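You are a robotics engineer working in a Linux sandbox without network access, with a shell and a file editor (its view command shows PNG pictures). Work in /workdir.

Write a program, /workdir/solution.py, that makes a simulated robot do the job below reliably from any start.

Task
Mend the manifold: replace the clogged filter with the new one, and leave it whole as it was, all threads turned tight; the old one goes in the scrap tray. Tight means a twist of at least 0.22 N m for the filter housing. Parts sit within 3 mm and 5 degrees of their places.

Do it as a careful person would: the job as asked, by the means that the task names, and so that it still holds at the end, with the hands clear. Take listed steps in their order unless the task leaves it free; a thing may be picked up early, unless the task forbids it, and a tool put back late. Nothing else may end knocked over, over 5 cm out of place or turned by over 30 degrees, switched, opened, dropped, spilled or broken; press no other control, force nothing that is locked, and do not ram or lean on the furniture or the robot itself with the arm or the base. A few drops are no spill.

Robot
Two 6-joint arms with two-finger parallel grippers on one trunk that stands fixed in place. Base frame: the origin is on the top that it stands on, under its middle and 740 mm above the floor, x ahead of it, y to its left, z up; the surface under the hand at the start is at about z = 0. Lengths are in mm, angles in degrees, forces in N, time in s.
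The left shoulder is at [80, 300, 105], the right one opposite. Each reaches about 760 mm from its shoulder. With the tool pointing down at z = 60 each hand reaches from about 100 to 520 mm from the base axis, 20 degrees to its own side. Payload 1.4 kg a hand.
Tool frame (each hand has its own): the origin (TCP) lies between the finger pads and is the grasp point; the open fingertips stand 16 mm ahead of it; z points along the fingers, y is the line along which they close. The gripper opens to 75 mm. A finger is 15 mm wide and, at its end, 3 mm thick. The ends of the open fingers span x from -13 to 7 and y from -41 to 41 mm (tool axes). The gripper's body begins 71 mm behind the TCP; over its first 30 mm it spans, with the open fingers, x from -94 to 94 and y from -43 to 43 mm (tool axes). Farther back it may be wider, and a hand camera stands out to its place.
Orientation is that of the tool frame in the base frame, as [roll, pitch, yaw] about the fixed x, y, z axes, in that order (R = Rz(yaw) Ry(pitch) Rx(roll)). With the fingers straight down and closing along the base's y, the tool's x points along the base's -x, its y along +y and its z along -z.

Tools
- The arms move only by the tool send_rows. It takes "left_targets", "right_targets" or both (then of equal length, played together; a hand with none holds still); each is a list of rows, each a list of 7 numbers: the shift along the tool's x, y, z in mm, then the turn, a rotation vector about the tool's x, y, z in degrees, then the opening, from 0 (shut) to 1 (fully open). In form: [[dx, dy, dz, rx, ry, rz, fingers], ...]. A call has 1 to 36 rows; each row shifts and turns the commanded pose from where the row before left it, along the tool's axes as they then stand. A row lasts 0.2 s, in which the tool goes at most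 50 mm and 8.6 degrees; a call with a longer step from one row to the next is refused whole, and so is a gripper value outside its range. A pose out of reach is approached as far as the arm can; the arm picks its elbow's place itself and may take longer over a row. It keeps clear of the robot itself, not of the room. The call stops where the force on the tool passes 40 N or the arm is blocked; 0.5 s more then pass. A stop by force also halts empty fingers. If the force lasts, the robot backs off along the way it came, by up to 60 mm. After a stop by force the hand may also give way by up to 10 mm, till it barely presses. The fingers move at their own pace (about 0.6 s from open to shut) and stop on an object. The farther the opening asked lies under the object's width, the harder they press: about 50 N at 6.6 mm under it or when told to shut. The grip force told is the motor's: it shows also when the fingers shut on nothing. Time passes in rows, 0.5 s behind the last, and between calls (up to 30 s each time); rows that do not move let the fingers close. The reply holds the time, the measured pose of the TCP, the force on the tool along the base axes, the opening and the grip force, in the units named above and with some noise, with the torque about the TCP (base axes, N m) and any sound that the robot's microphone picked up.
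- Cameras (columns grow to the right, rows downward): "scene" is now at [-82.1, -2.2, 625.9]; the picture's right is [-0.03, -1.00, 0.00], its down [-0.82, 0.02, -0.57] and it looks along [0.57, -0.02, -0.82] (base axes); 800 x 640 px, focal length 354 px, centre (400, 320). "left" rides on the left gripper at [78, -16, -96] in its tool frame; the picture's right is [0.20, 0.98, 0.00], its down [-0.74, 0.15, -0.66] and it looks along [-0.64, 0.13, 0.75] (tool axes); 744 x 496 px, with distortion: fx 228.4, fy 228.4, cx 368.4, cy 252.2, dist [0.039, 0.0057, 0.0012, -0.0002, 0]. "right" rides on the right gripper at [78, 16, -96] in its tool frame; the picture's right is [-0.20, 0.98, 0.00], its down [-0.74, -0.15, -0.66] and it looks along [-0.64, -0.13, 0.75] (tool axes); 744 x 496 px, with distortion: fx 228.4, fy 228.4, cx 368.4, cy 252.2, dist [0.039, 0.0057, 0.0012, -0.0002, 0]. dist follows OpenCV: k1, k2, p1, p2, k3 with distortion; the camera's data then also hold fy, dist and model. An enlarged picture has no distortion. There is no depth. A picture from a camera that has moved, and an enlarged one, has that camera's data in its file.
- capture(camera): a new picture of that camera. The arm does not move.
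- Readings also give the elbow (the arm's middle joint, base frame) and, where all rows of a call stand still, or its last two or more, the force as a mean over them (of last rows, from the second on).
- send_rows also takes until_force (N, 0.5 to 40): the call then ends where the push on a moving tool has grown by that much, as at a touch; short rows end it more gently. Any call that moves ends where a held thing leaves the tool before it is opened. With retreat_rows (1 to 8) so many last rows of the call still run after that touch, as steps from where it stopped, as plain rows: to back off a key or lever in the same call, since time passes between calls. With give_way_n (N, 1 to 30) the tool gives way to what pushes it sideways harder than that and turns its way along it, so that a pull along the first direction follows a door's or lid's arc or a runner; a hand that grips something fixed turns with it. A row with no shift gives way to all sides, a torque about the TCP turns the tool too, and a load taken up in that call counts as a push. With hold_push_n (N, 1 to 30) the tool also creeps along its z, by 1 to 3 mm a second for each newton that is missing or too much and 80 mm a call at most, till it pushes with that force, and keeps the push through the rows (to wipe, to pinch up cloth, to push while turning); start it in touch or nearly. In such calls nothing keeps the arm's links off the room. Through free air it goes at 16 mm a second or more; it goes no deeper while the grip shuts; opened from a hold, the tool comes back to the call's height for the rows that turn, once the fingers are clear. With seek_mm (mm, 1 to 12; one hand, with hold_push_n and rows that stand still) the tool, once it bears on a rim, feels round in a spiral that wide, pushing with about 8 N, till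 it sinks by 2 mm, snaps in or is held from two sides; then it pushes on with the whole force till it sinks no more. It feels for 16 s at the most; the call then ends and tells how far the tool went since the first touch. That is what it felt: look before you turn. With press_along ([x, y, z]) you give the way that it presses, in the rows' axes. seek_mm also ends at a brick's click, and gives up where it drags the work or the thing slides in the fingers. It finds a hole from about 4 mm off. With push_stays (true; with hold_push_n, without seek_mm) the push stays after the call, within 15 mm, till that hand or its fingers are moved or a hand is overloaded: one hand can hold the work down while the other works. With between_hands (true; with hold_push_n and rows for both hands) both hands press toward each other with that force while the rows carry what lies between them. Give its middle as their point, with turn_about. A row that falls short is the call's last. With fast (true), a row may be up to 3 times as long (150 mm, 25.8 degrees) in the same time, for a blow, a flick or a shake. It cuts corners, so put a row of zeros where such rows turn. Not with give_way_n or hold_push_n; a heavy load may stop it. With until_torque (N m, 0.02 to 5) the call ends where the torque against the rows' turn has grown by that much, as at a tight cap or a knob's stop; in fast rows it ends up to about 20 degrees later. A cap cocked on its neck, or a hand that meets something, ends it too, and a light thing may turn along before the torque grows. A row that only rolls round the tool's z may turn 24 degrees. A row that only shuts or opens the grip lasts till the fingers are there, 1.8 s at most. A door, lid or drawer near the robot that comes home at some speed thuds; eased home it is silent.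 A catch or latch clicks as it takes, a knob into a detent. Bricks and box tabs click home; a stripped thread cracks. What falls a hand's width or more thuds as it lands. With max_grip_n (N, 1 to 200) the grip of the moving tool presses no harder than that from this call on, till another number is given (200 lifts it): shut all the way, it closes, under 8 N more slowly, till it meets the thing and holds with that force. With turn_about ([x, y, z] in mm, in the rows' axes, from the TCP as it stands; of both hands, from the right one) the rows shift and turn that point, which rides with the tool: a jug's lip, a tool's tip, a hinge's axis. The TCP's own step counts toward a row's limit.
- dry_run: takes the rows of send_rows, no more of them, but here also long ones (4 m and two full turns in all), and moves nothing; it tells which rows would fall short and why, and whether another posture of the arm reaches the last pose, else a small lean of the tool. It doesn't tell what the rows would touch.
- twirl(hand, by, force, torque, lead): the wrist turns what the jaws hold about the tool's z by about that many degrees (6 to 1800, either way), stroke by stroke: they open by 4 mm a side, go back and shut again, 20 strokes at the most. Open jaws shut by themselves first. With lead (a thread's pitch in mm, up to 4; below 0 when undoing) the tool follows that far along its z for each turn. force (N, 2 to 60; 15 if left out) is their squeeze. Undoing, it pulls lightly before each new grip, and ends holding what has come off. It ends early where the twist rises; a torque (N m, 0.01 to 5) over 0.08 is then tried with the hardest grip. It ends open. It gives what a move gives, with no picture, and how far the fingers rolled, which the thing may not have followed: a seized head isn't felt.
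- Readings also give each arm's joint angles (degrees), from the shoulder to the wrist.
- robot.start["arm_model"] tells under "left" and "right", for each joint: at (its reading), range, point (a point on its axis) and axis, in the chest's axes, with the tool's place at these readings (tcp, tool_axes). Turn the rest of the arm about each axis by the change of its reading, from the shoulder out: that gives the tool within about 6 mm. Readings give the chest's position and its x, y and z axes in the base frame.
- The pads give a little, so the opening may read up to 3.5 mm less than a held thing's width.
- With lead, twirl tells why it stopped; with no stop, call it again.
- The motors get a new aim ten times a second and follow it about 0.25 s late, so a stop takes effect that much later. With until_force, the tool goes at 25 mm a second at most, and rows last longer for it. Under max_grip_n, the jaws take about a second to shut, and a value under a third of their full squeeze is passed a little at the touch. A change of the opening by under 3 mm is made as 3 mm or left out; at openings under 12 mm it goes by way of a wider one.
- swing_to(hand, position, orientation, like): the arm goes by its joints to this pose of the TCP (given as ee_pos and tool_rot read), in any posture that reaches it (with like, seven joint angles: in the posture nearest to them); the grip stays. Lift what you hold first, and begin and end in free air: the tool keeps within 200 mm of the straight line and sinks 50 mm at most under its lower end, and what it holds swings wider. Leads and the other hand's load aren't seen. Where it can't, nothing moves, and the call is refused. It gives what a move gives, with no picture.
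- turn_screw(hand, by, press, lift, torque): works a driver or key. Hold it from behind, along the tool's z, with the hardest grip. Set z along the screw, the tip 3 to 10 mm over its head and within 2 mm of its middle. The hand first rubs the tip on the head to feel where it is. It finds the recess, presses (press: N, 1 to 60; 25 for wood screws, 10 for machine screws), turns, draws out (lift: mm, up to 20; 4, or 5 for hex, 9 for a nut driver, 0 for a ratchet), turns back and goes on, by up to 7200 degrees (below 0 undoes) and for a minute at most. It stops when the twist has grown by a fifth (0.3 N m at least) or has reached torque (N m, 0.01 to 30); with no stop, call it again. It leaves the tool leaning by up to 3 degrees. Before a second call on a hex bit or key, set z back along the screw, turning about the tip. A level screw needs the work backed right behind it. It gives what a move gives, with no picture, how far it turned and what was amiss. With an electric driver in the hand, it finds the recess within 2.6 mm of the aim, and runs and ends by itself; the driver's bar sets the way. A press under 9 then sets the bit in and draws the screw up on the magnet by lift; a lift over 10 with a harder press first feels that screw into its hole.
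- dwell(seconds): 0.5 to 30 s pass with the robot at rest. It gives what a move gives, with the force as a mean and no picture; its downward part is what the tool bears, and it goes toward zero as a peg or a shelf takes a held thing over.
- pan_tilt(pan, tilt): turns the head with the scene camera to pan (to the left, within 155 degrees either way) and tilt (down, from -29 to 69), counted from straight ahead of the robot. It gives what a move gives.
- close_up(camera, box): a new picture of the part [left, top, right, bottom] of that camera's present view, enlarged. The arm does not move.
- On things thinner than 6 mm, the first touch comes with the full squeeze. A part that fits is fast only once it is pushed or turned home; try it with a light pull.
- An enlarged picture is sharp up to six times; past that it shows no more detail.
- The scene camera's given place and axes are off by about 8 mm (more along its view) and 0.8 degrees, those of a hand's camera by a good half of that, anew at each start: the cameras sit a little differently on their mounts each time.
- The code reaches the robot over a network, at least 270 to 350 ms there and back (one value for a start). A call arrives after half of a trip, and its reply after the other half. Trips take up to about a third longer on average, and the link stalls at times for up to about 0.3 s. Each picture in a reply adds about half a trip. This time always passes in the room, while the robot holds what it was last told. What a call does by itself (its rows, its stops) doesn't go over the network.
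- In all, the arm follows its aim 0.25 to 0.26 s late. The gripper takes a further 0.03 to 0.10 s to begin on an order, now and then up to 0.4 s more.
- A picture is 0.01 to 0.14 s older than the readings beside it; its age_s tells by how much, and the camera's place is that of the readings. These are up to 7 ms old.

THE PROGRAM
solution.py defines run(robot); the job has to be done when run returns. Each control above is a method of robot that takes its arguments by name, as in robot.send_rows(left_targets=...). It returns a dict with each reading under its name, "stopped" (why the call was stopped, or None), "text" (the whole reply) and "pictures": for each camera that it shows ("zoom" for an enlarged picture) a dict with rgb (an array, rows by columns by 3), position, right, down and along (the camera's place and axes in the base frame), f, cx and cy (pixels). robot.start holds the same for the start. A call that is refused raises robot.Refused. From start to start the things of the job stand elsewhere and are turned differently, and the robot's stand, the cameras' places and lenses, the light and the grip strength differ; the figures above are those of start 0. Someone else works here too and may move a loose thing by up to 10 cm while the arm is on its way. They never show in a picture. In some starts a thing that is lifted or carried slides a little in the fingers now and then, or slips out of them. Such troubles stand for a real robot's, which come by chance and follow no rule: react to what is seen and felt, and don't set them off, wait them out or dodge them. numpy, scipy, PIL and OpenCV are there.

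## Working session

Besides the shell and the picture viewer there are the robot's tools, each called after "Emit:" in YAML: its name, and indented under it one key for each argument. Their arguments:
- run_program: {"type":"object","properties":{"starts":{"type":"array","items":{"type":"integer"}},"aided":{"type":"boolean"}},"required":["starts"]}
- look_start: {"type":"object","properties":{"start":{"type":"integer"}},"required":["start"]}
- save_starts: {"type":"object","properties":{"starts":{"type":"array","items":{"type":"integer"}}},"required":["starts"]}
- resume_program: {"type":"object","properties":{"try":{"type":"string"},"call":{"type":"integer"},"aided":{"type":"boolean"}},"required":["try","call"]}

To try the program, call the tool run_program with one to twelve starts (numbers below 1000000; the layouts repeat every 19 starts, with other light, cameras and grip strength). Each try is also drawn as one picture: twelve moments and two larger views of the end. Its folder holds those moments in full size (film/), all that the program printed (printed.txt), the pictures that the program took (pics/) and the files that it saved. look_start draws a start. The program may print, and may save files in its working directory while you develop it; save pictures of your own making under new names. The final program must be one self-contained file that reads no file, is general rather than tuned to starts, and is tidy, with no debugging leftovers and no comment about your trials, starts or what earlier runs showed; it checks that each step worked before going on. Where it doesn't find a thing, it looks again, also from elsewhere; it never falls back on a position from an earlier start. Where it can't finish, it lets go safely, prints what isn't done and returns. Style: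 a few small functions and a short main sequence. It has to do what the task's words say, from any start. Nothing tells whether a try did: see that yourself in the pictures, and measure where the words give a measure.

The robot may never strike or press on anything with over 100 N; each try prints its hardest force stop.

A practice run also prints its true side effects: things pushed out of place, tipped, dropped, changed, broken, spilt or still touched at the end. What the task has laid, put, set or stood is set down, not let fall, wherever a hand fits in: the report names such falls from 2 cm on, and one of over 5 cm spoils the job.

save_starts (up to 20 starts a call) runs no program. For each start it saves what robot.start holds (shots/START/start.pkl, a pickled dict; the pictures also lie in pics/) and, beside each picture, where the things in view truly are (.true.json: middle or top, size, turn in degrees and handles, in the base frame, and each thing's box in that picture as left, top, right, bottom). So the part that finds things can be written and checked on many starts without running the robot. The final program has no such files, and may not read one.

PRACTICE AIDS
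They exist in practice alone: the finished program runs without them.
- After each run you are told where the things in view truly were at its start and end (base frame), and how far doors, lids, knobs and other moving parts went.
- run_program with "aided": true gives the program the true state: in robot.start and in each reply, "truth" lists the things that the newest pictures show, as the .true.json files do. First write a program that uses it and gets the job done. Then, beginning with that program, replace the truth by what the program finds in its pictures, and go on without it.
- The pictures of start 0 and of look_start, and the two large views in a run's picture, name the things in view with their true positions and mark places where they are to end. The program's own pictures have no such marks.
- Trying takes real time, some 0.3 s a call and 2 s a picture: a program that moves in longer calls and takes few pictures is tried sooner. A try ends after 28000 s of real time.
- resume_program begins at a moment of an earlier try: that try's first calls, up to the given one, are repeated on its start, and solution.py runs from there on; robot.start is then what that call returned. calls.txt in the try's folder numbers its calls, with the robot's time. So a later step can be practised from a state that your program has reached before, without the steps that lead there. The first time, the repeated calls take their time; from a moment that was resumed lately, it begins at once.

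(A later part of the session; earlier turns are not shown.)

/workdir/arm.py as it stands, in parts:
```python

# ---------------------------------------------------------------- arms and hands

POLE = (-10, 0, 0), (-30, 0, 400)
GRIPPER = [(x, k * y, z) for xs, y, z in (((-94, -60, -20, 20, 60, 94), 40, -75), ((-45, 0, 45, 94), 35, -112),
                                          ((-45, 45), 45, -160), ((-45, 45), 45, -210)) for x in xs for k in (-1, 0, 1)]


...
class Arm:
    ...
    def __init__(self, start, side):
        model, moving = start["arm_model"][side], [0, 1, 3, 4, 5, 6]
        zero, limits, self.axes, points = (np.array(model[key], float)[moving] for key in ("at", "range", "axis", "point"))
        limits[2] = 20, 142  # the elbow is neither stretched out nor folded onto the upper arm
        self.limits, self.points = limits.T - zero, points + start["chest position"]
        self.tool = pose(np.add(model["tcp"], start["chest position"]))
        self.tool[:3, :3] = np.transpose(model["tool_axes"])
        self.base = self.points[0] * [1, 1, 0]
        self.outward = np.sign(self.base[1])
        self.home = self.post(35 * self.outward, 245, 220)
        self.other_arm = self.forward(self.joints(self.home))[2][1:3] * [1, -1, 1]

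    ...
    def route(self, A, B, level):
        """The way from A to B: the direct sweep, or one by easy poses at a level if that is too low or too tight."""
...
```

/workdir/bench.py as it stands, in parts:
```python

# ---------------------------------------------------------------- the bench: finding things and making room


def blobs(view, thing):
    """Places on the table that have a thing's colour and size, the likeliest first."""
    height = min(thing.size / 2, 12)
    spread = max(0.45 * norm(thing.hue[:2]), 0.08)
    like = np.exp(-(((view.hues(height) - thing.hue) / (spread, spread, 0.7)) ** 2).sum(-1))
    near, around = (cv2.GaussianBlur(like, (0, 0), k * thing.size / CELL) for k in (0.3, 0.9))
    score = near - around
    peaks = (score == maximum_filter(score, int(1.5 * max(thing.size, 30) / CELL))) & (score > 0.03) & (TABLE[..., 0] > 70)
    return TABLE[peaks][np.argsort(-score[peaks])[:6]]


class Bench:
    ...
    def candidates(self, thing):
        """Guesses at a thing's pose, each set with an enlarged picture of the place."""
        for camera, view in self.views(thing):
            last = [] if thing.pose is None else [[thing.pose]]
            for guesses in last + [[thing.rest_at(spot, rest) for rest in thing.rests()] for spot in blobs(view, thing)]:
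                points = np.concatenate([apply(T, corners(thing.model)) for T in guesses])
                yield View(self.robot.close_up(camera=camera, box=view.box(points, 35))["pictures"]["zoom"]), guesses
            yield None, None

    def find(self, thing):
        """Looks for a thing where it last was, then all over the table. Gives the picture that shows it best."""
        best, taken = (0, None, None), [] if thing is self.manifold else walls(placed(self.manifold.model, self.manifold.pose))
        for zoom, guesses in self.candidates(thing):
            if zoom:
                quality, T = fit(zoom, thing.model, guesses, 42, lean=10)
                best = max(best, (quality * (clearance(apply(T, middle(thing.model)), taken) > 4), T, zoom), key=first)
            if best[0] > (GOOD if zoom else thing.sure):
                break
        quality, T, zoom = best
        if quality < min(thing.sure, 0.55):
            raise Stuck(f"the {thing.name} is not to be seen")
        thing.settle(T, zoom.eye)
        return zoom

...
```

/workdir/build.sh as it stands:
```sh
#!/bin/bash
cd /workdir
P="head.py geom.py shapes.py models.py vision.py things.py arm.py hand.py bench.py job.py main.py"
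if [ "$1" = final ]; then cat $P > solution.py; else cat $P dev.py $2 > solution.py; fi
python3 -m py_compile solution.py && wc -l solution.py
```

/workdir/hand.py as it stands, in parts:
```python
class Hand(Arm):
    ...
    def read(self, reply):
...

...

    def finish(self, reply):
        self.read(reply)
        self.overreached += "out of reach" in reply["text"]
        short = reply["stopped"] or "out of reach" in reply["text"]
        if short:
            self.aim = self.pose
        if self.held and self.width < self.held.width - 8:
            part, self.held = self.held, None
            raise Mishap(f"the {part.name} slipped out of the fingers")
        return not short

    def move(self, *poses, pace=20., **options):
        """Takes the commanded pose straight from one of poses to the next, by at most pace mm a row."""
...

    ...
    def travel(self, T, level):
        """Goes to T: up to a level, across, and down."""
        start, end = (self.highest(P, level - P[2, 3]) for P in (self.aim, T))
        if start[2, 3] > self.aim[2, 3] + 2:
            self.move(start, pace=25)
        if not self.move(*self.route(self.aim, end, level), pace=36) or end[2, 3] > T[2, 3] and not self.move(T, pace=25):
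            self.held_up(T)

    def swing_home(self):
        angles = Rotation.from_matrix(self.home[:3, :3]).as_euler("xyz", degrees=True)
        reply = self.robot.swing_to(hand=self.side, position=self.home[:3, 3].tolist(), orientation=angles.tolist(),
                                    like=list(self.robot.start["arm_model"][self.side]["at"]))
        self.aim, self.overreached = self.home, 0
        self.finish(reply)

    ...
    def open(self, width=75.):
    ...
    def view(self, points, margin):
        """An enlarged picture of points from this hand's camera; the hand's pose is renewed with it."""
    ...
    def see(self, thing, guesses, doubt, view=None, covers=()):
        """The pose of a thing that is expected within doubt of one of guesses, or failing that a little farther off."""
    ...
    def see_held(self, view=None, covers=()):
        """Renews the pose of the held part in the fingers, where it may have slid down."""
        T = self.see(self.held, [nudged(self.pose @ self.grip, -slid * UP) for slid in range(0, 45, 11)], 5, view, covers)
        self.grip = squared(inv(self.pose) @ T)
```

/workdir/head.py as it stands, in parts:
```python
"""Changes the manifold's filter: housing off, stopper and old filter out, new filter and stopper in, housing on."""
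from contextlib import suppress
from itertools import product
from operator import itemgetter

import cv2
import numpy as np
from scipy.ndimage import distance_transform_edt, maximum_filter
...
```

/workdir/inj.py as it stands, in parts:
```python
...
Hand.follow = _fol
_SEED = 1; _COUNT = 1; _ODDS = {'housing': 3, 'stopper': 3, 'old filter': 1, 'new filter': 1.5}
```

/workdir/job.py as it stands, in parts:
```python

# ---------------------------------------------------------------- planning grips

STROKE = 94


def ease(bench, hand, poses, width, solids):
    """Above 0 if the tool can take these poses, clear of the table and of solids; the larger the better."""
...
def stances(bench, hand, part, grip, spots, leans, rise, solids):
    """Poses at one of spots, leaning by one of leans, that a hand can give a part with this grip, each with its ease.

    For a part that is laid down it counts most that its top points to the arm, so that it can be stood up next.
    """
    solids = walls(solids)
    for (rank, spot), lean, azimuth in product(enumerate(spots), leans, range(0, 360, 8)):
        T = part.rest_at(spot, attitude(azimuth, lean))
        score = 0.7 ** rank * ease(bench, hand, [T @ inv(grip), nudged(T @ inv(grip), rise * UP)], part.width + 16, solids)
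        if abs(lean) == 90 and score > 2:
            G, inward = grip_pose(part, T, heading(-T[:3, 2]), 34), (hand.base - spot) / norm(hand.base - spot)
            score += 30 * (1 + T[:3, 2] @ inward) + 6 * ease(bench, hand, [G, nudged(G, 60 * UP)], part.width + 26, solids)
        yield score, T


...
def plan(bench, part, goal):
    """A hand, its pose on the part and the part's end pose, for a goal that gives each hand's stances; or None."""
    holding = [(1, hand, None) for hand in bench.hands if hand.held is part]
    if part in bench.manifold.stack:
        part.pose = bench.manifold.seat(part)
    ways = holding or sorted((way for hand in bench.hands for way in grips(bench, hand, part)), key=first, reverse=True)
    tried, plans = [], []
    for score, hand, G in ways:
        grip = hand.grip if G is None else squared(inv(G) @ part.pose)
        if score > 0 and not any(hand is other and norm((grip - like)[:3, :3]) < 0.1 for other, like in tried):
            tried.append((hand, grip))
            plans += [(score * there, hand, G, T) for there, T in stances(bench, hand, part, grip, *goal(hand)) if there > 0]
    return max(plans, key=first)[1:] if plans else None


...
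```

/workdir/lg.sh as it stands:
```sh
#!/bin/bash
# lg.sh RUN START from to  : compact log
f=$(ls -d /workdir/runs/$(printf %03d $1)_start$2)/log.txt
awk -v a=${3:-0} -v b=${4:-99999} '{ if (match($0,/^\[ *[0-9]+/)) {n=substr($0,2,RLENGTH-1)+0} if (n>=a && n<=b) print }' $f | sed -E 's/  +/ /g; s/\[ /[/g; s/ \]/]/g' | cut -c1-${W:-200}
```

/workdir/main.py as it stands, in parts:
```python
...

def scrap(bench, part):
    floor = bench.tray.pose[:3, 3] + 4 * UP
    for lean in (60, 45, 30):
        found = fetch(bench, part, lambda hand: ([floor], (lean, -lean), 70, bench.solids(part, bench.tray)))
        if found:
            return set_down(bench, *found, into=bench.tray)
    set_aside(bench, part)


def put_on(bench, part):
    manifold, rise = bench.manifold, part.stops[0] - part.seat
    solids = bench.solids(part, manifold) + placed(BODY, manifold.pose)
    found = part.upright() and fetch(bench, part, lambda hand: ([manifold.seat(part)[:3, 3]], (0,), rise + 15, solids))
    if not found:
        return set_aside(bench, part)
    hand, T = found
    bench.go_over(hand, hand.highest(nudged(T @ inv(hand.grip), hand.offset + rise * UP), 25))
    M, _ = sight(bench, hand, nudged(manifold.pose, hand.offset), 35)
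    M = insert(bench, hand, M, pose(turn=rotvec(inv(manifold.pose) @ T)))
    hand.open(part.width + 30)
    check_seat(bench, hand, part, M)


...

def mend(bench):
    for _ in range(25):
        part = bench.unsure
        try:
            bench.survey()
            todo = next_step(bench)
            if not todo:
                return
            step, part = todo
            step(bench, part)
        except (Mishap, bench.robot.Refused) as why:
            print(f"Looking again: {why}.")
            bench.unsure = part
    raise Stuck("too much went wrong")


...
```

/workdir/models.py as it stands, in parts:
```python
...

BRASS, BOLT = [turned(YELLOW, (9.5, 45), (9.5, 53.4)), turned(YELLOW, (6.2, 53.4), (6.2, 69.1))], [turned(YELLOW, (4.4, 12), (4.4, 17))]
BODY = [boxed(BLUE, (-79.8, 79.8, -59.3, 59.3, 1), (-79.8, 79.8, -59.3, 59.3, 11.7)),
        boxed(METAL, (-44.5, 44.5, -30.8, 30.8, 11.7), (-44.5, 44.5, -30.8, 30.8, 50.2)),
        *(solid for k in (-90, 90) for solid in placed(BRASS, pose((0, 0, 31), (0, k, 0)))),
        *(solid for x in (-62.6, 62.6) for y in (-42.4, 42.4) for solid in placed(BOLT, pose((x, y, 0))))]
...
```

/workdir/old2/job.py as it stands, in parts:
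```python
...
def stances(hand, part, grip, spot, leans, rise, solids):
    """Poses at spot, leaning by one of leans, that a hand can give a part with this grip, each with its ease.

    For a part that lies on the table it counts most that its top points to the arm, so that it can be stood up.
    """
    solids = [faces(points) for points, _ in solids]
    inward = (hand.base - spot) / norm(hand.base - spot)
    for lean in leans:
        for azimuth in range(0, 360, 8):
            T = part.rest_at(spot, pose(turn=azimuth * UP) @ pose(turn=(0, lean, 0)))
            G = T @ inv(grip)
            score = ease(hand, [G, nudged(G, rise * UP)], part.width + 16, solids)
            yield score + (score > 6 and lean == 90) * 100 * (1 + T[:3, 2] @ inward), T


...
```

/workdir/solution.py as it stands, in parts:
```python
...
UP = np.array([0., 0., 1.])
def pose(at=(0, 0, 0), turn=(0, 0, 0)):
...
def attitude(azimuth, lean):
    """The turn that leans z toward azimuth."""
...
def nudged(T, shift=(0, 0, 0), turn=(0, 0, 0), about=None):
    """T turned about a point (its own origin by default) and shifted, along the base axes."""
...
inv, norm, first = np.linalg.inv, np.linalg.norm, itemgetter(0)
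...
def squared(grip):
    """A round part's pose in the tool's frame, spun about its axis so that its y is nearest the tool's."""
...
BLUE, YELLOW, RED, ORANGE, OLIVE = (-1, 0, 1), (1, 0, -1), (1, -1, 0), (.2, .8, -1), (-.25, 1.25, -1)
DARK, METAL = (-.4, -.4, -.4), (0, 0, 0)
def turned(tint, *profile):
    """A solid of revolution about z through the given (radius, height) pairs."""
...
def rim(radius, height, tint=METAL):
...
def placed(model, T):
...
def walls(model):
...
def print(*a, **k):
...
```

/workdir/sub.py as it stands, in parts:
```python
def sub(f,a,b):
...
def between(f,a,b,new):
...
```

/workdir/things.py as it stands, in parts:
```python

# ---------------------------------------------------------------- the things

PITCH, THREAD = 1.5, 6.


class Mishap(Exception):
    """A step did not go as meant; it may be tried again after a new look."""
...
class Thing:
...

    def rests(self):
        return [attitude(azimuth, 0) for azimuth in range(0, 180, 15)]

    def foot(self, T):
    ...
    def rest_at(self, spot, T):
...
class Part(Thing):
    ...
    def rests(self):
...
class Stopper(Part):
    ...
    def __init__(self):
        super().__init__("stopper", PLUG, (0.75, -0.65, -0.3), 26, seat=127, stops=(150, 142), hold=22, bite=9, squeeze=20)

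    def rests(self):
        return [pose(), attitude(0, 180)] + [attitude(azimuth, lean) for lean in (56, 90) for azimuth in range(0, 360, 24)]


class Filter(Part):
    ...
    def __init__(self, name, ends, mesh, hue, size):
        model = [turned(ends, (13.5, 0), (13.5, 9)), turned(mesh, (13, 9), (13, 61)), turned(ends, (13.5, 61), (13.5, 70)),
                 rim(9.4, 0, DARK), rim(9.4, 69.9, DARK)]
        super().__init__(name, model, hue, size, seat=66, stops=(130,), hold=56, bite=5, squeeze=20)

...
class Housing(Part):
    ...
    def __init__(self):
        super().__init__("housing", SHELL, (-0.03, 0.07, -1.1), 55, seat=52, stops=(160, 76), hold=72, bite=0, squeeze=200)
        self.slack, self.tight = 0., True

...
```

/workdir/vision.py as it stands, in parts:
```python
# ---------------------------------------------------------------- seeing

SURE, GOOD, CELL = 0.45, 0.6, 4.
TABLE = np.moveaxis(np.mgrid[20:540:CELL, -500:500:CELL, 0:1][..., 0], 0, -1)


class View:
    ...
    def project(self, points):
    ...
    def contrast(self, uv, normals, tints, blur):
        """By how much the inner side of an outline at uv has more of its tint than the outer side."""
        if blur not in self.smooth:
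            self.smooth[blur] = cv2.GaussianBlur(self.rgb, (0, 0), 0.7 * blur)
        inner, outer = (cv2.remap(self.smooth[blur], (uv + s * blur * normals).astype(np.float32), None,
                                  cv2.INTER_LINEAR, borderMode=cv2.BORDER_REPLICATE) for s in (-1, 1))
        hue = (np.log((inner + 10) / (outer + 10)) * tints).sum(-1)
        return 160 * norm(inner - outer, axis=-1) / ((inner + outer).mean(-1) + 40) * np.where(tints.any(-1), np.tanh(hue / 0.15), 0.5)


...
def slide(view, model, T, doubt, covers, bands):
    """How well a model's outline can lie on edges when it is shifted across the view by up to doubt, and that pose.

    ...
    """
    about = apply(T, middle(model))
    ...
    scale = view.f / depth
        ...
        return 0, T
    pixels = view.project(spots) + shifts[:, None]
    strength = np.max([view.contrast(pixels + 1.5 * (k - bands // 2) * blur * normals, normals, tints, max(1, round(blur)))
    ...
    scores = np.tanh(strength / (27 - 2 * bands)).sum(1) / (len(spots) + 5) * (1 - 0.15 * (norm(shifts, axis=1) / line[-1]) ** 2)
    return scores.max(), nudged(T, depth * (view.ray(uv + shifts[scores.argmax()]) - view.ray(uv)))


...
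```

```bash
cd /workdir && cat > ed.py <<'EOF'
from sub import *
sub('head.py','''"""Changes the manifold's filter: housing off, stopper and old filter out, new filter and stopper in, housing on."""
''','''"""Changes the manifold's filter: housing off, stopper and old filter out, new filter and stopper in, housing on.

Before each step the head camera finds all things anew, and the step follows from what sits on the manifold.
A step is guided and checked with the hand's camera, by fitting the parts' outlines to its pictures.
The main sequence is at the end of the file.
"""
''')
sub('models.py','''BRASS, BOLT = [turned(YELLOW, (9.5, 45), (9.5, 53.4)), turned(YELLOW, (6.2, 53.4), (6.2, 69.1))], [turned(YELLOW, (4.4, 12), (4.4, 17))]
''','''FITTING = [turned(YELLOW, (9.5, 45), (9.5, 53.4)), turned(YELLOW, (6.2, 53.4), (6.2, 69.1))]
BOLT = [turned(YELLOW, (4.4, 12), (4.4, 17))]
''')
sub('models.py','placed(BRASS,','placed(FITTING,')
sub('vision.py','''# ---------------------------------------------------------------- seeing

SURE, GOOD, CELL = 0.45, 0.6, 4.
''','''
# ---------------------------------------------------------------- seeing

SURE, GOOD = 0.45, 0.6  # how well a model fits a picture: enough to go by, and enough to stop looking
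CELL = 4.
''')
sub('vision.py','''        return 160 * norm(inner - outer, axis=-1) / ((inner + outer).mean(-1) + 40) * np.where(tints.any(-1), np.tanh(hue / 0.15), 0.5)
''','''        step = 160 * norm(inner - outer, axis=-1) / ((inner + outer).mean(-1) + 40)
        return step * np.where(tints.any(-1), np.tanh(hue / 0.15), 0.5)
''')
between('vision.py','    pixels = view.project(spots) + shifts[:, None]','    return scores.max()','''    pixels, across = view.project(spots) + shifts[:, None], 1.5 * blur * normals
    strength = np.max([view.contrast(pixels + (k - bands // 2) * across, normals, tints, max(1, round(blur)))
                       for k in range(bands)], 0)
    nearness = 1 - 0.15 * (norm(shifts, axis=1) / line[-1]) ** 2
    scores = nearness * np.tanh(strength / (27 - 2 * bands)).sum(1) / (len(spots) + 5)
''')
sub('things.py','''
# ---------------------------------------------------------------- the things

PITCH, THREAD = 1.5, 6.
''','''

# ---------------------------------------------------------------- the things

PITCH, THREAD = 1.5, 6.  # the housing's thread: mm a turn, and in all
''')
sub('things.py','''26, seat=127, stops=(150, 142), hold=22, bite=9, squeeze=20)''','''26,
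                         seat=127, stops=(150, 142), hold=22, bite=9, squeeze=20)''')
sub('things.py','''        return [pose(), attitude(0, 180)] + [attitude(azimuth, lean) for lean in (56, 90) for azimuth in range(0, 360, 24)]
''','''        tipped = [attitude(azimuth, lean) for lean in (56, 90) for azimuth in range(0, 360, 24)]
        return [pose(), attitude(0, 180), *tipped]
''')
sub('things.py','''(13, 61)), turned(ends, (13.5, 61), (13.5, 70)),
                 rim(9.4, 0, DARK)''','''(13, 61)),
                 turned(ends, (13.5, 61), (13.5, 70)), rim(9.4, 0, DARK)''')
sub('things.py','''55, seat=52, stops=(160, 76), hold=72, bite=0, squeeze=200)''','''55,
                         seat=52, stops=(160, 76), hold=72, bite=0, squeeze=200)''')
sub('things.py','''    def rests(self):
        return [attitude(azimuth, 0) for''','''    def rests(self):
        """The attitudes in which it is looked for."""
        return [attitude(azimuth, 0) for''')
sub('arm.py','''
# ---------------------------------------------------------------- arms and hands

POLE = (-10, 0, 0), (-30, 0, 400)
''','''

# ---------------------------------------------------------------- arms and hands

POLE = (-10, 0, 0), (-30, 0, 400)  # it carries the head
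''')
sub('arm.py','''        zero, limits, self.axes, points = (np.array(model[key], float)[moving] for key in ("at", "range", "axis", "point"))
''','''        zero, limits, self.axes, points = (
            np.array(model[key], float)[moving] for key in ("at", "range", "axis", "point"))
''')
sub('hand.py','''        if not self.move(*self.route(self.aim, end, level), pace=36) or end[2, 3] > T[2, 3] and not self.move(T, pace=25):
''','''        across = self.move(*self.route(self.aim, end, level), pace=36)
        if not across or end[2, 3] > T[2, 3] and not self.move(T, pace=25):
''')
sub('hand.py','''        T = self.see(self.held, [nudged(self.pose @ self.grip, -slid * UP) for slid in range(0, 45, 11)], 5, view, covers)
        self.grip = squared(inv(self.pose) @ T)
''','''        guesses = [nudged(self.pose @ self.grip, -slid * UP) for slid in range(0, 45, 11)]
        T = self.see(self.held, guesses, 5, view, covers)
        self.grip = squared(inv(self.pose) @ T)
''')
sub('hand.py','''    def finish(self, reply):
''','''    def finish(self, reply):
        """Takes in a move's reply; tells whether the move went all the way."""
''')
sub('hand.py','''    def swing_home(self):
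''','''    def swing_home(self):
        """Goes home by the joints, which also makes the commanded pose known for sure."""
''')
sub('bench.py','''
# ---------------------------------------------------------------- the bench''','''

# ---------------------------------------------------------------- the bench''')
sub('bench.py','''    score = near - around
    peaks = (score == maximum_filter(score, int(1.5 * max(thing.size, 30) / CELL))) & (score > 0.03) & (TABLE[..., 0] > 70)
''','''    score, apart = near - around, int(1.5 * max(thing.size, 30) / CELL)
    peaks = (score == maximum_filter(score, apart)) & (score > 0.03) & (TABLE[..., 0] > 70)
''')
sub('bench.py','''            for guesses in last + [[thing.rest_at(spot, rest) for rest in thing.rests()] for spot in blobs(view, thing)]:
''','''            others = [[thing.rest_at(spot, rest) for rest in thing.rests()] for spot in blobs(view, thing)]
            for guesses in last + others:
''')
sub('bench.py','''"""Guesses at a thing's pose, each set with an enlarged picture of the place."""''','''"""Enlarged pictures of places where a thing may be, with guesses at its pose; None ends each view's."""''')
sub('bench.py','''        best, taken = (0, None, None), [] if thing is self.manifold else walls(placed(self.manifold.model, self.manifold.pose))
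''','''        taken = [] if thing is self.manifold else walls(placed(self.manifold.model, self.manifold.pose))
        best = 0, None, None
''')
sub('job.py','''
# ---------------------------------------------------------------- planning grips

STROKE = 94
''','''

# ---------------------------------------------------------------- planning grips

STROKE = 94  # degrees by which the housing is turned with one grip
''')
sub('job.py','''        score = 0.7 ** rank * ease(bench, hand, [T @ inv(grip), nudged(T @ inv(grip), rise * UP)], part.width + 16, solids)
''','''        G = T @ inv(grip)
        score = 0.7 ** rank * ease(bench, hand, [G, nudged(G, rise * UP)], part.width + 16, solids)
''')
sub('job.py','''            score += 30 * (1 + T[:3, 2] @ inward) + 6 * ease(bench, hand, [G, nudged(G, 60 * UP)], part.width + 26, solids)
''','''            next_grip = ease(bench, hand, [G, nudged(G, 60 * UP)], part.width + 26, solids)
            score += 30 * (1 + T[:3, 2] @ inward) + 6 * next_grip
''')
sub('job.py','''            plans += [(score * there, hand, G, T) for there, T in stances(bench, hand, part, grip, *goal(hand)) if there > 0]
''','''            ends = stances(bench, hand, part, grip, *goal(hand))
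            plans += [(score * there, hand, G, T) for there, T in ends if there > 0]
''')
sub('main.py','''def scrap(bench, part):
''','''def scrap(bench, part):
    """Lays a part into the tray, or first puts it where a fitting grip is to be had."""
''')
sub('main.py','''def put_on(bench, part):
''','''def put_on(bench, part):
    """Puts a part on its seat, or first stands it up where a fitting grip is to be had."""
''')
sub('main.py','''def mend(bench):
''','''def mend(bench):
    """Looks and takes the next step, till nothing is left to do."""
''')
EOF
python3 ed.py; ./build.sh final; awk 'length>120{print FNR": "length": "$0}' solution.py; python3 - <<'EOF'
import re,ast
s=open('/workdir/solution.py').read()
for m in re.finditer(r'\n{4,}',s): print('blank run at',s[:m.start()].count('\n')+1)
L=s.split('\n')
for i,l in enumerate(L):
    if l.startswith(('def ','class ')) and (L[i-1] or L[i-2]): print('spacing',i+1,l)
    if l.startswith('# ---'): print(i+1,repr(L[i-2][:20]),repr(L[i-1]),l[60:])
t=ast.parse(s)
names=[n.name for n in ast.walk(t) if isinstance(n,(ast.FunctionDef,ast.ClassDef))]+[x.id for n in t.body if isinstance(n,ast.Assign) for x in ast.walk(n.targets[0]) if isinstance(x,ast.Name)]
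for n in names:
    if len(re.findall(r'\b'+n+r'\b',s))<2: print('unused',n)
print(sorted([(n.end_lineno-n.lineno+1,n.name) for n in ast.walk(t) if isinstance(n,ast.FunctionDef)])[-10:])
EOF
```

```text
1264 solution.py
blank run at 562
18 'from scipy.spatial.t' '' ------ poses (4 x 4, mm and degrees)
71 '    return grip @ po' '' ------ shapes
146 'BASIN = [boxed(RED, ' '' ------ seeing
330 '' '' ------ the things
454 '' '' ------ arms and hands
711 '' '' ------ the bench: finding things and making room
869 '' '' ------ planning grips
950 '' '' ------ taking and leaving parts
1091 '' '' ------ the thread
1149 '' '' ------ the job
[(15, 'stances'), (16, 'give_up'), (16, 'survey'), (17, 'close_in'), (17, 'free_spots'), (19, 'fit'), (19, 'slide'), (19, 'take'), (22, 'refine'), (24, 'outline')]
```

```bash
cd /workdir && tail -3 arm.py | cat -A | cut -c1-60; head -4 hand.py | cat -A | cut -c1-40; python3 - <<'EOF'
s=open('/workdir/arm.py').read().rstrip('\n')+'\n'; open('/workdir/arm.py','w').write(s)
s='\n\n'+open('/workdir/hand.py').read().lstrip('\n'); open('/workdir/hand.py','w').write(s)
EOF
sed -i 's/_SEED = 1;/_SEED = 2;/' inj.py; ./build.sh dev inj.py
```

```text
                for away in (A[:3, 3] - self.base, B[:3, 3] 
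        return self.sweep(A, hubs[0]) + self.sweep(*hubs) + 
$
$
$
class Hand(Arm):$
    """An arm with its gripper and camer
1377 solution.py
```

Emit:
run_program:
  starts: [153,154,155,156,157,158,159,162,163,164,165,166]
  aided: true

```text
start 153: the program ran to its end; ended at 1075 s after 615 calls; force stops 0; side effects: none; picture: runs/035_start153/film.png
truly, at the start (base frame, mm): sprayer manifold middle [285.0, 37.0, 61.0], turned -78.0 degrees; new filter middle [287.0, -186.0, 44.0], turned 151.0 degrees; filter housing middle [285.0, 37.0, 104.0], turned -78.0 degrees; scrap tray inside top [259.0, 319.0, 4.0], turned -61.0 degrees; sprayer parts board middle [273.0, -275.0, 12.0], turned -79.0 degrees; scrap tray middle [259.0, 319.0, 15.0], turned -61.0 degrees; sprayer leaflet middle [526.0, -34.0, 133.0], turned -89.0 degrees
truly, at the end (base frame, mm): sprayer manifold middle [285.0, 37.0, 61.0], turned -78.0 degrees; filter housing middle [285.0, 37.0, 104.0], turned -151.0 degrees; clogged filter middle [257.0, 313.0, 17.0], turned 15.0 degrees; scrap tray inside top [258.0, 319.0, 4.0], turned -61.0 degrees; scrap tray middle [258.0, 319.0, 15.0], turned -61.0 degrees; sprayer parts board middle [273.0, -275.0, 12.0], turned -79.0 degrees; laser level switch middle [320.0, -820.0, 147.0], turned to -10.0 degrees (shut -10.0, open 10.0); laser level middle [320.0, -820.0, 95.0], turned 90.0 degrees
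truly, parts that move: laser level switch turns from -10 (shut) to 10 (open) degrees: -10 at the start, -10 to -10 on the way, -10 at the end; pendulum lock turns from -10 (shut) to 10 (open) degrees: -10 at the start, -10 to -10 on the way, -10 at the end
Looking again: the housing slipped out of the fingers.
The manifold is mended.

start 154: the program ran to its end; ended at 956 s after 518 calls; force stops 0; side effects: none; picture: runs/035_start154/film.png
truly, at the start (base frame, mm): sprayer manifold middle [337.0, 93.0, 61.0], turned -149.0 degrees; new filter middle [290.0, -265.0, 44.0], turned -154.0 degrees; filter housing middle [337.0, 93.0, 104.0], turned -149.0 degrees; scrap tray inside top [310.0, 329.0, 4.0], turned -66.0 degrees; scrap tray middle [310.0, 329.0, 15.0], turned -66.0 degrees; sprayer parts board middle [272.0, -213.0, 12.0], turned -105.0 degrees; sprayer leaflet middle [573.0, 110.0, 133.0], turned -96.0 degrees
truly, at the end (base frame, mm): sprayer manifold middle [337.0, 95.0, 61.0], turned -151.0 degrees; filter housing middle [337.0, 95.0, 104.0], turned -129.0 degrees; clogged filter middle [293.0, 386.0, 17.0], turned -66.0 degrees; scrap tray inside top [310.0, 329.0, 4.0], turned -66.0 degrees; scrap tray middle [310.0, 329.0, 15.0], turned -66.0 degrees; sprayer parts board middle [272.0, -213.0, 12.0], turned -105.0 degrees; laser level middle [370.0, -770.0, 95.0], turned 90.0 degrees
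truly, parts that move: laser level switch turns from -10 (shut) to 10 (open) degrees: -10 at the start, -10 to -10 on the way, -10 at the end
Looking again: the old filter slipped out of the fingers.
The manifold is mended.

start 155: the program ran to its end; ended at 2701 s after 532 calls; force stops 0; side effects: none; picture: runs/035_start155/film.png
truly, at the start (base frame, mm): sprayer manifold middle [326.0, -27.0, 61.0], turned -81.0 degrees; new filter middle [336.0, -238.0, 44.0], turned 118.0 degrees; filter housing middle [326.0, -27.0, 104.0], turned -81.0 degrees; scrap tray inside top [274.0, 265.0, 4.0], turned -79.0 degrees; sprayer parts board middle [318.0, -305.0, 12.0], turned -103.0 degrees; scrap tray middle [274.0, 265.0, 15.0], turned -79.0 degrees; sprayer leaflet middle [581.0, -23.0, 133.0], turned -83.0 degrees
truly, at the end (base frame, mm): sprayer manifold middle [247.0, -223.0, 67.0], turned 167.0 degrees; new filter middle [258.0, -415.0, 13.0], turned 179.0 degrees; filter housing middle [218.0, -121.0, 34.0], turned 168.0 degrees; clogged filter middle [275.0, 268.0, 17.0], turned 131.0 degrees; scrap tray inside top [274.0, 265.0, 4.0], turned -79.0 degrees; sprayer parts board middle [332.0, -286.0, 12.0], turned -104.0 degrees; scrap tray middle [274.0, 265.0, 15.0], turned -79.0 degrees
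truly, parts that move: laser level switch turns from -10 (shut) to 10 (open) degrees: -10 at the start, -10 to -10 on the way, -10 at the end
Looking again: the right hand was held up.
Looking again: the housing slipped out of the fingers.
Looking again: the old filter is not where it was.
Looking again: the right hand was held up.
Looking again: the right hand was held up.
EXC RuntimeError('dev abort') at call [532, 2701.1]

start 156: the program ran to its end; ended at 1020 s after 531 calls; force stops 0; side effects: none; picture: runs/035_start156/film.png
truly, at the start (base frame, mm): sprayer manifold middle [270.0, 34.0, 61.0], turned -94.0 degrees; new filter middle [234.0, -292.0, 44.0], turned 39.0 degrees; filter housing middle [270.0, 34.0, 104.0], turned -94.0 degrees; scrap tray inside top [254.0, 243.0, 4.0], turned -102.0 degrees; sprayer parts board middle [267.0, -320.0, 12.0], turned -74.0 degrees; scrap tray middle [254.0, 243.0, 15.0], turned -102.0 degrees; sprayer leaflet middle [477.0, 36.0, 133.0], turned -91.0 degrees
truly, at the end (base frame, mm): sprayer manifold middle [270.0, 34.0, 61.0], turned -94.0 degrees; filter housing middle [270.0, 34.0, 104.0], turned -81.0 degrees; clogged filter middle [251.0, 233.0, 17.0], turned -2.0 degrees; scrap tray inside top [254.0, 243.0, 4.0], turned -102.0 degrees; sprayer parts board middle [267.0, -320.0, 12.0], turned -74.0 degrees; scrap tray middle [254.0, 243.0, 15.0], turned -102.0 degrees; laser level switch middle [270.0, -870.0, 147.0], turned to -10.0 degrees (shut -10.0, open 10.0); laser level middle [270.0, -870.0, 95.0], turned 90.0 degrees
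truly, parts that move: pendulum lock turns from -10 (shut) to 10 (open) degrees: -10 at the start, -10 to -10 on the way, -10 at the end; laser level switch turns from -10 (shut) to 10 (open) degrees: -10 at the start, -10 to -10 on the way, -10 at the end
Looking again: the housing slipped out of the fingers.
The manifold is mended.

start 157: the program ran to its end; ended at 904 s after 517 calls; force stops 0; side effects: none; picture: runs/035_start157/film.png
truly, at the start (base frame, mm): sprayer manifold middle [154.0, -64.0, 61.0], turned -65.0 degrees; new filter middle [293.0, -298.0, 44.0], turned 149.0 degrees; filter housing middle [154.0, -64.0, 104.0], turned -65.0 degrees; scrap tray inside top [260.0, 144.0, 4.0], turned -82.0 degrees; sprayer parts board middle [295.0, -353.0, 12.0], turned -97.0 degrees; scrap tray middle [260.0, 144.0, 15.0], turned -82.0 degrees; sprayer leaflet middle [494.0, 22.0, 133.0], turned -87.0 degrees
truly, at the end (base frame, mm): sprayer manifold middle [154.0, -64.0, 61.0], turned -66.0 degrees; filter housing middle [154.0, -64.0, 104.0], turned -19.0 degrees; clogged filter middle [273.0, 145.0, 17.0], turned -44.0 degrees; scrap tray inside top [260.0, 144.0, 4.0], turned -82.0 degrees; sprayer parts board middle [295.0, -353.0, 12.0], turned -97.0 degrees; scrap tray middle [260.0, 144.0, 15.0], turned -82.0 degrees
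Looking again: the stopper is not where it was.
The manifold is mended.

start 158: the program ran to its end; ended at 1028 s after 551 calls; force stops 0; side effects: none; picture: runs/035_start158/film.png
truly, at the start (base frame, mm): sprayer manifold middle [315.0, 9.0, 61.0], turned -133.0 degrees; new filter middle [296.0, -256.0, 44.0], turned 159.0 degrees; filter housing middle [315.0, 9.0, 104.0], turned -133.0 degrees; scrap tray inside top [378.0, 243.0, 4.0], turned -95.0 degrees; scrap tray middle [378.0, 243.0, 15.0], turned -95.0 degrees; sprayer parts board middle [308.0, -266.0, 12.0], turned -126.0 degrees; sprayer leaflet middle [587.0, -104.0, 133.0], turned -92.0 degrees
truly, at the end (base frame, mm): sprayer manifold middle [315.0, 9.0, 61.0], turned -133.0 degrees; filter housing middle [315.0, 9.0, 104.0], turned -42.0 degrees; clogged filter middle [379.0, 258.0, 17.0], turned 165.0 degrees; scrap tray inside top [378.0, 243.0, 4.0], turned -95.0 degrees; sprayer parts board middle [308.0, -266.0, 12.0], turned -126.0 degrees; scrap tray middle [378.0, 243.0, 15.0], turned -95.0 degrees
Looking again: the housing slipped out of the fingers.
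The manifold is mended.

start 159: the program ran to its end; ended at 917 s after 495 calls; force stops 0; side effects: none; picture: runs/035_start159/film.png
truly, at the start (base frame, mm): sprayer manifold middle [187.0, 30.0, 61.0], turned -106.0 degrees; new filter middle [267.0, -147.0, 44.0], turned -99.0 degrees; filter housing middle [187.0, 30.0, 104.0], turned -106.0 degrees; scrap tray inside top [243.0, 359.0, 4.0], turned -95.0 degrees; scrap tray middle [243.0, 359.0, 15.0], turned -95.0 degrees; sprayer parts board middle [255.0, -215.0, 12.0], turned -72.0 degrees; sprayer leaflet middle [517.0, 56.0, 133.0], turned -96.0 degrees
truly, at the end (base frame, mm): sprayer manifold middle [187.0, 30.0, 61.0], turned -106.0 degrees; filter housing middle [187.0, 30.0, 104.0], turned -60.0 degrees; clogged filter middle [241.0, 373.0, 17.0], turned -172.0 degrees; scrap tray inside top [243.0, 359.0, 4.0], turned -95.0 degrees; scrap tray middle [243.0, 359.0, 15.0], turned -95.0 degrees; sprayer parts board middle [255.0, -215.0, 12.0], turned -72.0 degrees; laser level switch middle [320.0, -770.0, 147.0], turned to -10.0 degrees (shut -10.0, open 10.0); laser level middle [320.0, -770.0, 95.0], turned 90.0 degrees
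truly, parts that move: laser level switch turns from -10 (shut) to 10 (open) degrees: -10 at the start, -10 to -10 on the way, -10 at the end
The manifold is mended.

start 162: the program ran to its end; ended at 1153 s after 610 calls; force stops 0; side effects: none; picture: runs/035_start162/film.png
truly, at the start (base frame, mm): sprayer manifold middle [315.0, 23.0, 61.0], turned -130.0 degrees; new filter middle [341.0, -256.0, 44.0], turned 39.0 degrees; filter housing middle [315.0, 23.0, 104.0], turned -130.0 degrees; scrap tray inside top [349.0, 258.0, 4.0], turned -66.0 degrees; scrap tray middle [349.0, 258.0, 15.0], turned -66.0 degrees; sprayer parts board middle [338.0, -318.0, 12.0], turned -113.0 degrees; sprayer leaflet middle [568.0, 50.0, 133.0], turned -88.0 degrees
truly, at the end (base frame, mm): sprayer manifold middle [315.0, 23.0, 61.0], turned -130.0 degrees; filter housing middle [315.0, 23.0, 104.0], turned -46.0 degrees; clogged filter middle [348.0, 279.0, 17.0], turned 167.0 degrees; scrap tray inside top [349.0, 258.0, 4.0], turned -66.0 degrees; sprayer parts board middle [338.0, -318.0, 12.0], turned -113.0 degrees; scrap tray middle [349.0, 258.0, 15.0], turned -66.0 degrees
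Looking again: the housing slipped out of the fingers.
Looking again: the old filter slipped out of the fingers.
Looking again: the new filter slipped out of the fingers.
The manifold is mended.

start 163: the program ran to its end; ended at 1101 s after 614 calls; force stops 0; side effects: none; picture: runs/035_start163/film.png
truly, at the start (base frame, mm): sprayer manifold middle [243.0, -4.0, 61.0], turned -100.0 degrees; new filter middle [312.0, -314.0, 44.0], turned -137.0 degrees; filter housing middle [243.0, -4.0, 104.0], turned -100.0 degrees; scrap tray inside top [326.0, 204.0, 4.0], turned -120.0 degrees; scrap tray middle [326.0, 204.0, 15.0], turned -120.0 degrees; sprayer parts board middle [276.0, -322.0, 12.0], turned -75.0 degrees; sprayer leaflet middle [556.0, -79.0, 133.0], turned -88.0 degrees
truly, at the end (base frame, mm): sprayer manifold middle [243.0, -4.0, 61.0], turned -100.0 degrees; filter housing middle [243.0, -4.0, 104.0], turned 180.0 degrees; clogged filter middle [328.0, 225.0, 17.0], turned 157.0 degrees; scrap tray inside top [326.0, 204.0, 4.0], turned -120.0 degrees; sprayer parts board middle [276.0, -322.0, 12.0], turned -75.0 degrees; scrap tray middle [326.0, 204.0, 15.0], turned -120.0 degrees
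truly, parts that move: laser level switch turns from -10 (shut) to 10 (open) degrees: -10 at the start, -10 to -10 on the way, -10 at the end
Looking again: the housing slipped out of the fingers.
The manifold is mended.

start 164: the program ran to its end; ended at 1230 s after 739 calls; force stops 0; side effects: none; picture: runs/035_start164/film.png
truly, at the start (base frame, mm): sprayer manifold middle [244.0, -9.0, 61.0], turned -71.0 degrees; new filter middle [435.0, -217.0, 35.0], turned -96.0 degrees; filter housing middle [244.0, -9.0, 104.0], turned -71.0 degrees; scrap tray inside top [342.0, 261.0, 4.0], turned -97.0 degrees; scrap tray middle [342.0, 261.0, 15.0], turned -97.0 degrees; sprayer parts board middle [287.0, -312.0, 12.0], turned -97.0 degrees; sprayer leaflet middle [584.0, -74.0, 133.0], turned -91.0 degrees
truly, at the end (base frame, mm): sprayer manifold middle [244.0, -9.0, 61.0], turned -71.0 degrees; filter housing middle [244.0, -9.0, 104.0], turned -59.0 degrees; clogged filter middle [348.0, 256.0, 17.0], turned -3.0 degrees; scrap tray inside top [342.0, 261.0, 4.0], turned -97.0 degrees; sprayer parts board middle [287.0, -312.0, 12.0], turned -97.0 degrees; scrap tray middle [342.0, 261.0, 15.0], turned -97.0 degrees; laser level switch middle [370.0, -870.0, 147.0], turned to -10.0 degrees (shut -10.0, open 10.0)
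truly, parts that move: laser level switch turns from -10 (shut) to 10 (open) degrees: -10 at the start, -10 to -10 on the way, -10 at the end
Looking again: the new filter slipped out of the fingers.
Looking again: the left hand was held up.
The manifold is mended.

start 165: the program ran to its end; ended at 926 s after 513 calls; force stops 0; side effects: none; picture: runs/035_start165/film.png
truly, at the start (base frame, mm): sprayer manifold middle [327.0, -41.0, 61.0], turned -66.0 degrees; new filter middle [362.0, -258.0, 44.0], turned -49.0 degrees; filter housing middle [327.0, -41.0, 104.0], turned -66.0 degrees; scrap tray inside top [340.0, 256.0, 4.0], turned -79.0 degrees; scrap tray middle [340.0, 256.0, 15.0], turned -79.0 degrees; sprayer parts board middle [325.0, -274.0, 12.0], turned -101.0 degrees; sprayer leaflet middle [590.0, 45.0, 133.0], turned -88.0 degrees
truly, at the end (base frame, mm): sprayer manifold middle [327.0, -41.0, 61.0], turned -66.0 degrees; filter housing middle [327.0, -41.0, 104.0], turned -43.0 degrees; clogged filter middle [345.0, 265.0, 17.0], turned 165.0 degrees; scrap tray inside top [340.0, 256.0, 4.0], turned -79.0 degrees; sprayer parts board middle [325.0, -274.0, 12.0], turned -101.0 degrees; scrap tray middle [340.0, 256.0, 15.0], turned -79.0 degrees
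The manifold is mended.

start 166: the program ran to its end; ended at 841 s after 420 calls; force stops 0; side effects: none; picture: runs/035_start166/film.png
truly, at the start (base frame, mm): sprayer manifold middle [249.0, 37.0, 61.0], turned -116.0 degrees; new filter middle [324.0, -245.0, 44.0], turned -170.0 degrees; filter housing middle [249.0, 37.0, 104.0], turned -116.0 degrees; scrap tray inside top [233.0, 244.0, 4.0], turned -89.0 degrees; scrap tray middle [233.0, 244.0, 15.0], turned -89.0 degrees; sprayer parts board middle [249.0, -192.0, 12.0], turned -101.0 degrees; sprayer leaflet middle [501.0, -16.0, 133.0], turned -89.0 degrees
truly, at the end (base frame, mm): sprayer manifold middle [249.0, 37.0, 61.0], turned -116.0 degrees; filter housing middle [249.0, 37.0, 104.0], turned -49.0 degrees; clogged filter middle [234.0, 231.0, 17.0], turned -18.0 degrees; scrap tray inside top [233.0, 244.0, 4.0], turned -89.0 degrees; scrap tray middle [233.0, 244.0, 15.0], turned -89.0 degrees; sprayer parts board middle [249.0, -192.0, 12.0], turned -101.0 degrees; laser level switch middle [320.0, -820.0, 147.0], turned to -10.0 degrees (shut -10.0, open 10.0); laser level middle [320.0, -820.0, 95.0], turned 90.0 degrees
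truly, parts that move: laser level switch turns from -10 (shut) to 10 (open) degrees: -10 at the start, -10 to -10 on the way, -10 at the end; pendulum lock turns from -10 (shut) to 10 (open) degrees: -10 at the start, -10 to -10 on the way, -10 at the end
Looking again: the housing slipped out of the fingers.
The manifold is mended.
```

```bash
cd /workdir; W=215 ./lg.sh 35 155 | grep -n -E "!!|== survey|inject|DROP" | cut -c1-150; W=215 ./lg.sh 35 155 76 112 | grep -v "fit survey" | cut -c1-215
```

```text
8:[6 7.9] == survey ['old', 'stopper', 'housing'] unsure None held [None, None]
13:[10 7.9] inject {'housing': (0, 4)}
96:[92 215.9] DROP housing from [328.5 -36.3 150.4]
101:[97 223.7] !! Looking again: the right hand was held up.
102:[97 223.7] == survey ['old', 'stopper'] unsure housing held [None, 'housing']
179:[147 673.3] !! Looking again: the housing slipped out of the fingers.
180:[147 673.3] == survey [] unsure housing held [None, None]
304:[283 1640.7] !! Looking again: the old filter is not where it was.
305:[283 1640.7] == survey [] unsure old held [None, None]
385:[358 1872.0] == survey [] unsure None held [None, None]
442:[417 2143.7] !! Looking again: the right hand was held up.
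443:[417 2143.7] == survey [] unsure new held [None, None]
548:[532 2701.1] !! Looking again: the right hand was held up.
592:[532 2701.1] !! EXC RuntimeError('dev abort') at call [532, 2701.1]
[76 177.5] take/unscrew/regrip r [331.3 -35.3 124.1] e [-0.9 -2.3 -1.1] [0.1 0.2 0.1] F [-1.9 -2. -0.8] M [4 -3 2] w 74.9 0.0 
[77 179.3] unscrew/regrip/shut_on r [331.9 -33.7 124.5] e [-0.3 -0.7 -0.7] [0.5 0.2 0.2] F [-0.1 -1. -0.1] M [-20 4 -2] w 49.1 57.3 
[78 182.9] take/take/unscrew r [329.6 -33. 122.9] e [-2.6 -0. -2.3] [0.5 1.4 -1.8] F [3.1 1.5 -0.1] M [1 72 -9] w 48.8 54.8 
[79 184.2] unscrew/regrip/open r [330.5 -33.1 122.8] e [-1.7 -0.1 -2.4] [0.3 0.6 -0.7] F [-0.9 -0.7 -1.1] M [1 1 -3] w 74.9 0.1 
[80 187.7] take/unscrew/regrip r [332. -34.7 124.6] e [-0.1 -1.7 -1.] [0.4 0.2 0.4] F [-1.2 -2.8 -0.9] M [5 3 5] w 74.9 0.0 
[81 189.4] unscrew/regrip/shut_on r [332.3 -33.6 124.7] e [0.2 -0.6 -0.9] [0.3 -0. 0.2] F [-0.5 -1.1 0.] M [10 0 5] w 48.8 56.9 
[82 192.9] take/take/unscrew r [329.2 -30.7 124.1] e [-2.9 2.3 -1.5] [0.9 1.5 -1.5] F [-0.9 -2.9 0.4] M [30 67 -8] w 48.0 52.2 
[83 194.2] unscrew/regrip/open r [330.8 -31.4 124.8] e [-1.3 1.6 -0.8] [0.5 0.6 -0.5] F [-1.5 -0.3 -0.4] M [6 0 -1] w 74.9 0.0 
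[84 197.6] take/unscrew/regrip r [332. -35.2 125.9] e [-0.1 -2.2 -0.1] [0.4 0.1 0.2] F [-1.5 -2. -1.6] M [1 2 2] w 74.9 0.0 
[85 199.6] unscrew/regrip/shut_on r [332.6 -33.7 126.1] e [0.5 -0.7 0.1] [0.4 0.1 0.2] F [-0.7 -0.8 -0.1] M [-12 8 -5] w 49.1 56.6 
[86 203.1] take/take/unscrew r [329.3 -32.3 124.7] e [-2.8 0.7 -1.3] [1. 1.2 -1.7] F [-0.8 -0.5 -0.1] M [6 64 -9] w 48.8 54.9 
[87 204.3] unscrew/regrip/open r [330.3 -33.6 124.4] e [-1.8 -0.6 -1.6] [0.3 0.3 -0.7] F [-0.8 -0.6 -1.4] M [1 0 -1] w 74.9 0.0 
[88 207.7] take/unscrew/regrip r [331.4 -34.9 126.6] e [-0.8 -1.9 0.2] [0.4 0.1 0.2] F [-0.4 -0.7 -0.6] M [6 0 4] w 74.9 0.1 
[89 209.5] unscrew/regrip/shut_on r [331.8 -33.6 126.9] e [-0.4 -0.6 0.5] [0.2 -0. 0.2] F [0.3 -1.3 0.4] M [-3 3 3] w 49.1 56.7 
[90 212.9] take/take/unscrew r [328.8 -32.3 126.] e [-3.4 0.7 -0.4] [0.1 0.2 -0.4] F [-1.4 -0.2 0.7] M [1 0 -7] w 48.8 55.3 
[91 214.2] take/unscrew/comes_free r [324.4 -35.4 140.9] e [-4.4 -3.1 -7.1] [-0.8 1. 0.3] F [-2. -2. -2.8] M [3 -2 1] w 48.8 54.9 
[92 215.9] take/take/reach r [328.5 -36.3 150.4] e [-4.7 -5.4 -16.7] [-2. 2.6 0.2] F [0.8 -0.5 -2.1] M [1 3 2] w 48.8 54.4 
[92 215.9] DROP housing from [328.5 -36.3 150.4]
[94 219.5] take/take/reach r [329.8 -33.5 155.9] e [-3.4 -2.6 -11.2] [-1.1 2.1 0.2] F [0.6 -0.4 0.5] M [25 25 7] w 48.8 56.9 
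[95 221.0] take/take/reach r [330.8 -33.5 156.8] e [-5.8 -3.6 -24.8] [-1.9 3.7 0.7] F [-0.4 0.3 -7.2] M [6 -5 6] w 48.8 57.0 
[96 222.2] take/take/reach r [330.5 -33.8 157.5] e [-7.4 -4.4 -41.8] [-3.9 6.2 0.4] F [0.6 -0.4 -14.] M [26 -2 1] w 48.8 57.2 
[97 223.7] take/reach/held_up r [330.6 -33.7 156.3] e [0.1 0.1 -1.2] [-0.2 0.2 -0.] F [0.5 -0.2 0.4] M [7 14 -1] w 48.8 56.7 
[97 223.7] !! Looking again: the right hand was held up.
[97 223.7] == survey ['old', 'stopper'] unsure housing held [None, 'housing']
[98 225.4] clear_hands/go_over/travel r [322. -40.7 189.4] e [-8.5 -6.9 -57.6] [-8.7 9.2 -0.1] F [-1.5 -1.6 -25.9] M [3 2 2] w 48.4 53.3 
[99 229.6] clear_hands/go_over/travel r [239.2 -430.2 215.7] e [-21.4 10.3 -40.5] [6.6 11.7 -0.9] F [2.9 -1.3 -19.6] M [6 15 -1] w 48.0 52.8 
[100 230.9] clear_hands/go_over/travel r [236.1 -426.3 187.6] e [-24.5 14.2 -32.4] [6. 10.1 -0.4] F [0.3 0.1 -14.9] M [10 5 -3] w 48.0 52.7 
[101 230.9] T sprman[235,-433,83]y-164t1 newfil[242,-436,13]y166t90 filhou[234,-433,133]y172t1
[104 230.9] T newfil[243,-436,13]y167t90 filhou[235,-433,133]y172t1
[105 264.8] views/go_over/travel r [280. -277.2 197.6] e [-21.1 -19.8 -7.3] [-5.3 4.5 -0.6] F [-3.4 -4.2 -1.1] M [-23 0 7] w 48.0 52.4 
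[106 264.8] T sprman[271,-301,76]y-174t9 newfil[258,-415,13]y179t90 filhou[273,-285,143]y-144t11 sprboa[326,-293,11]y-102t0
[108 264.8] T sprman[271,-301,76]y-175t9 filhou[273,-284,143]y-144t11
[109 264.8] T sprman[271,-299,76]y-175t9 filhou[274,-283,144]y-144t11 sprboa[327,-293,11]y-102t0
[110 264.8] T sprman[272,-297,76]y-176t9 filhou[275,-281,144]y-144t10 sprboa[327,-292,11]y-103t0
[112 264.8] T sprman[272,-295,75]y-177t9 filhou[275,-279,144]y-144t10 sprboa[327,-291,11]y-103t0
```

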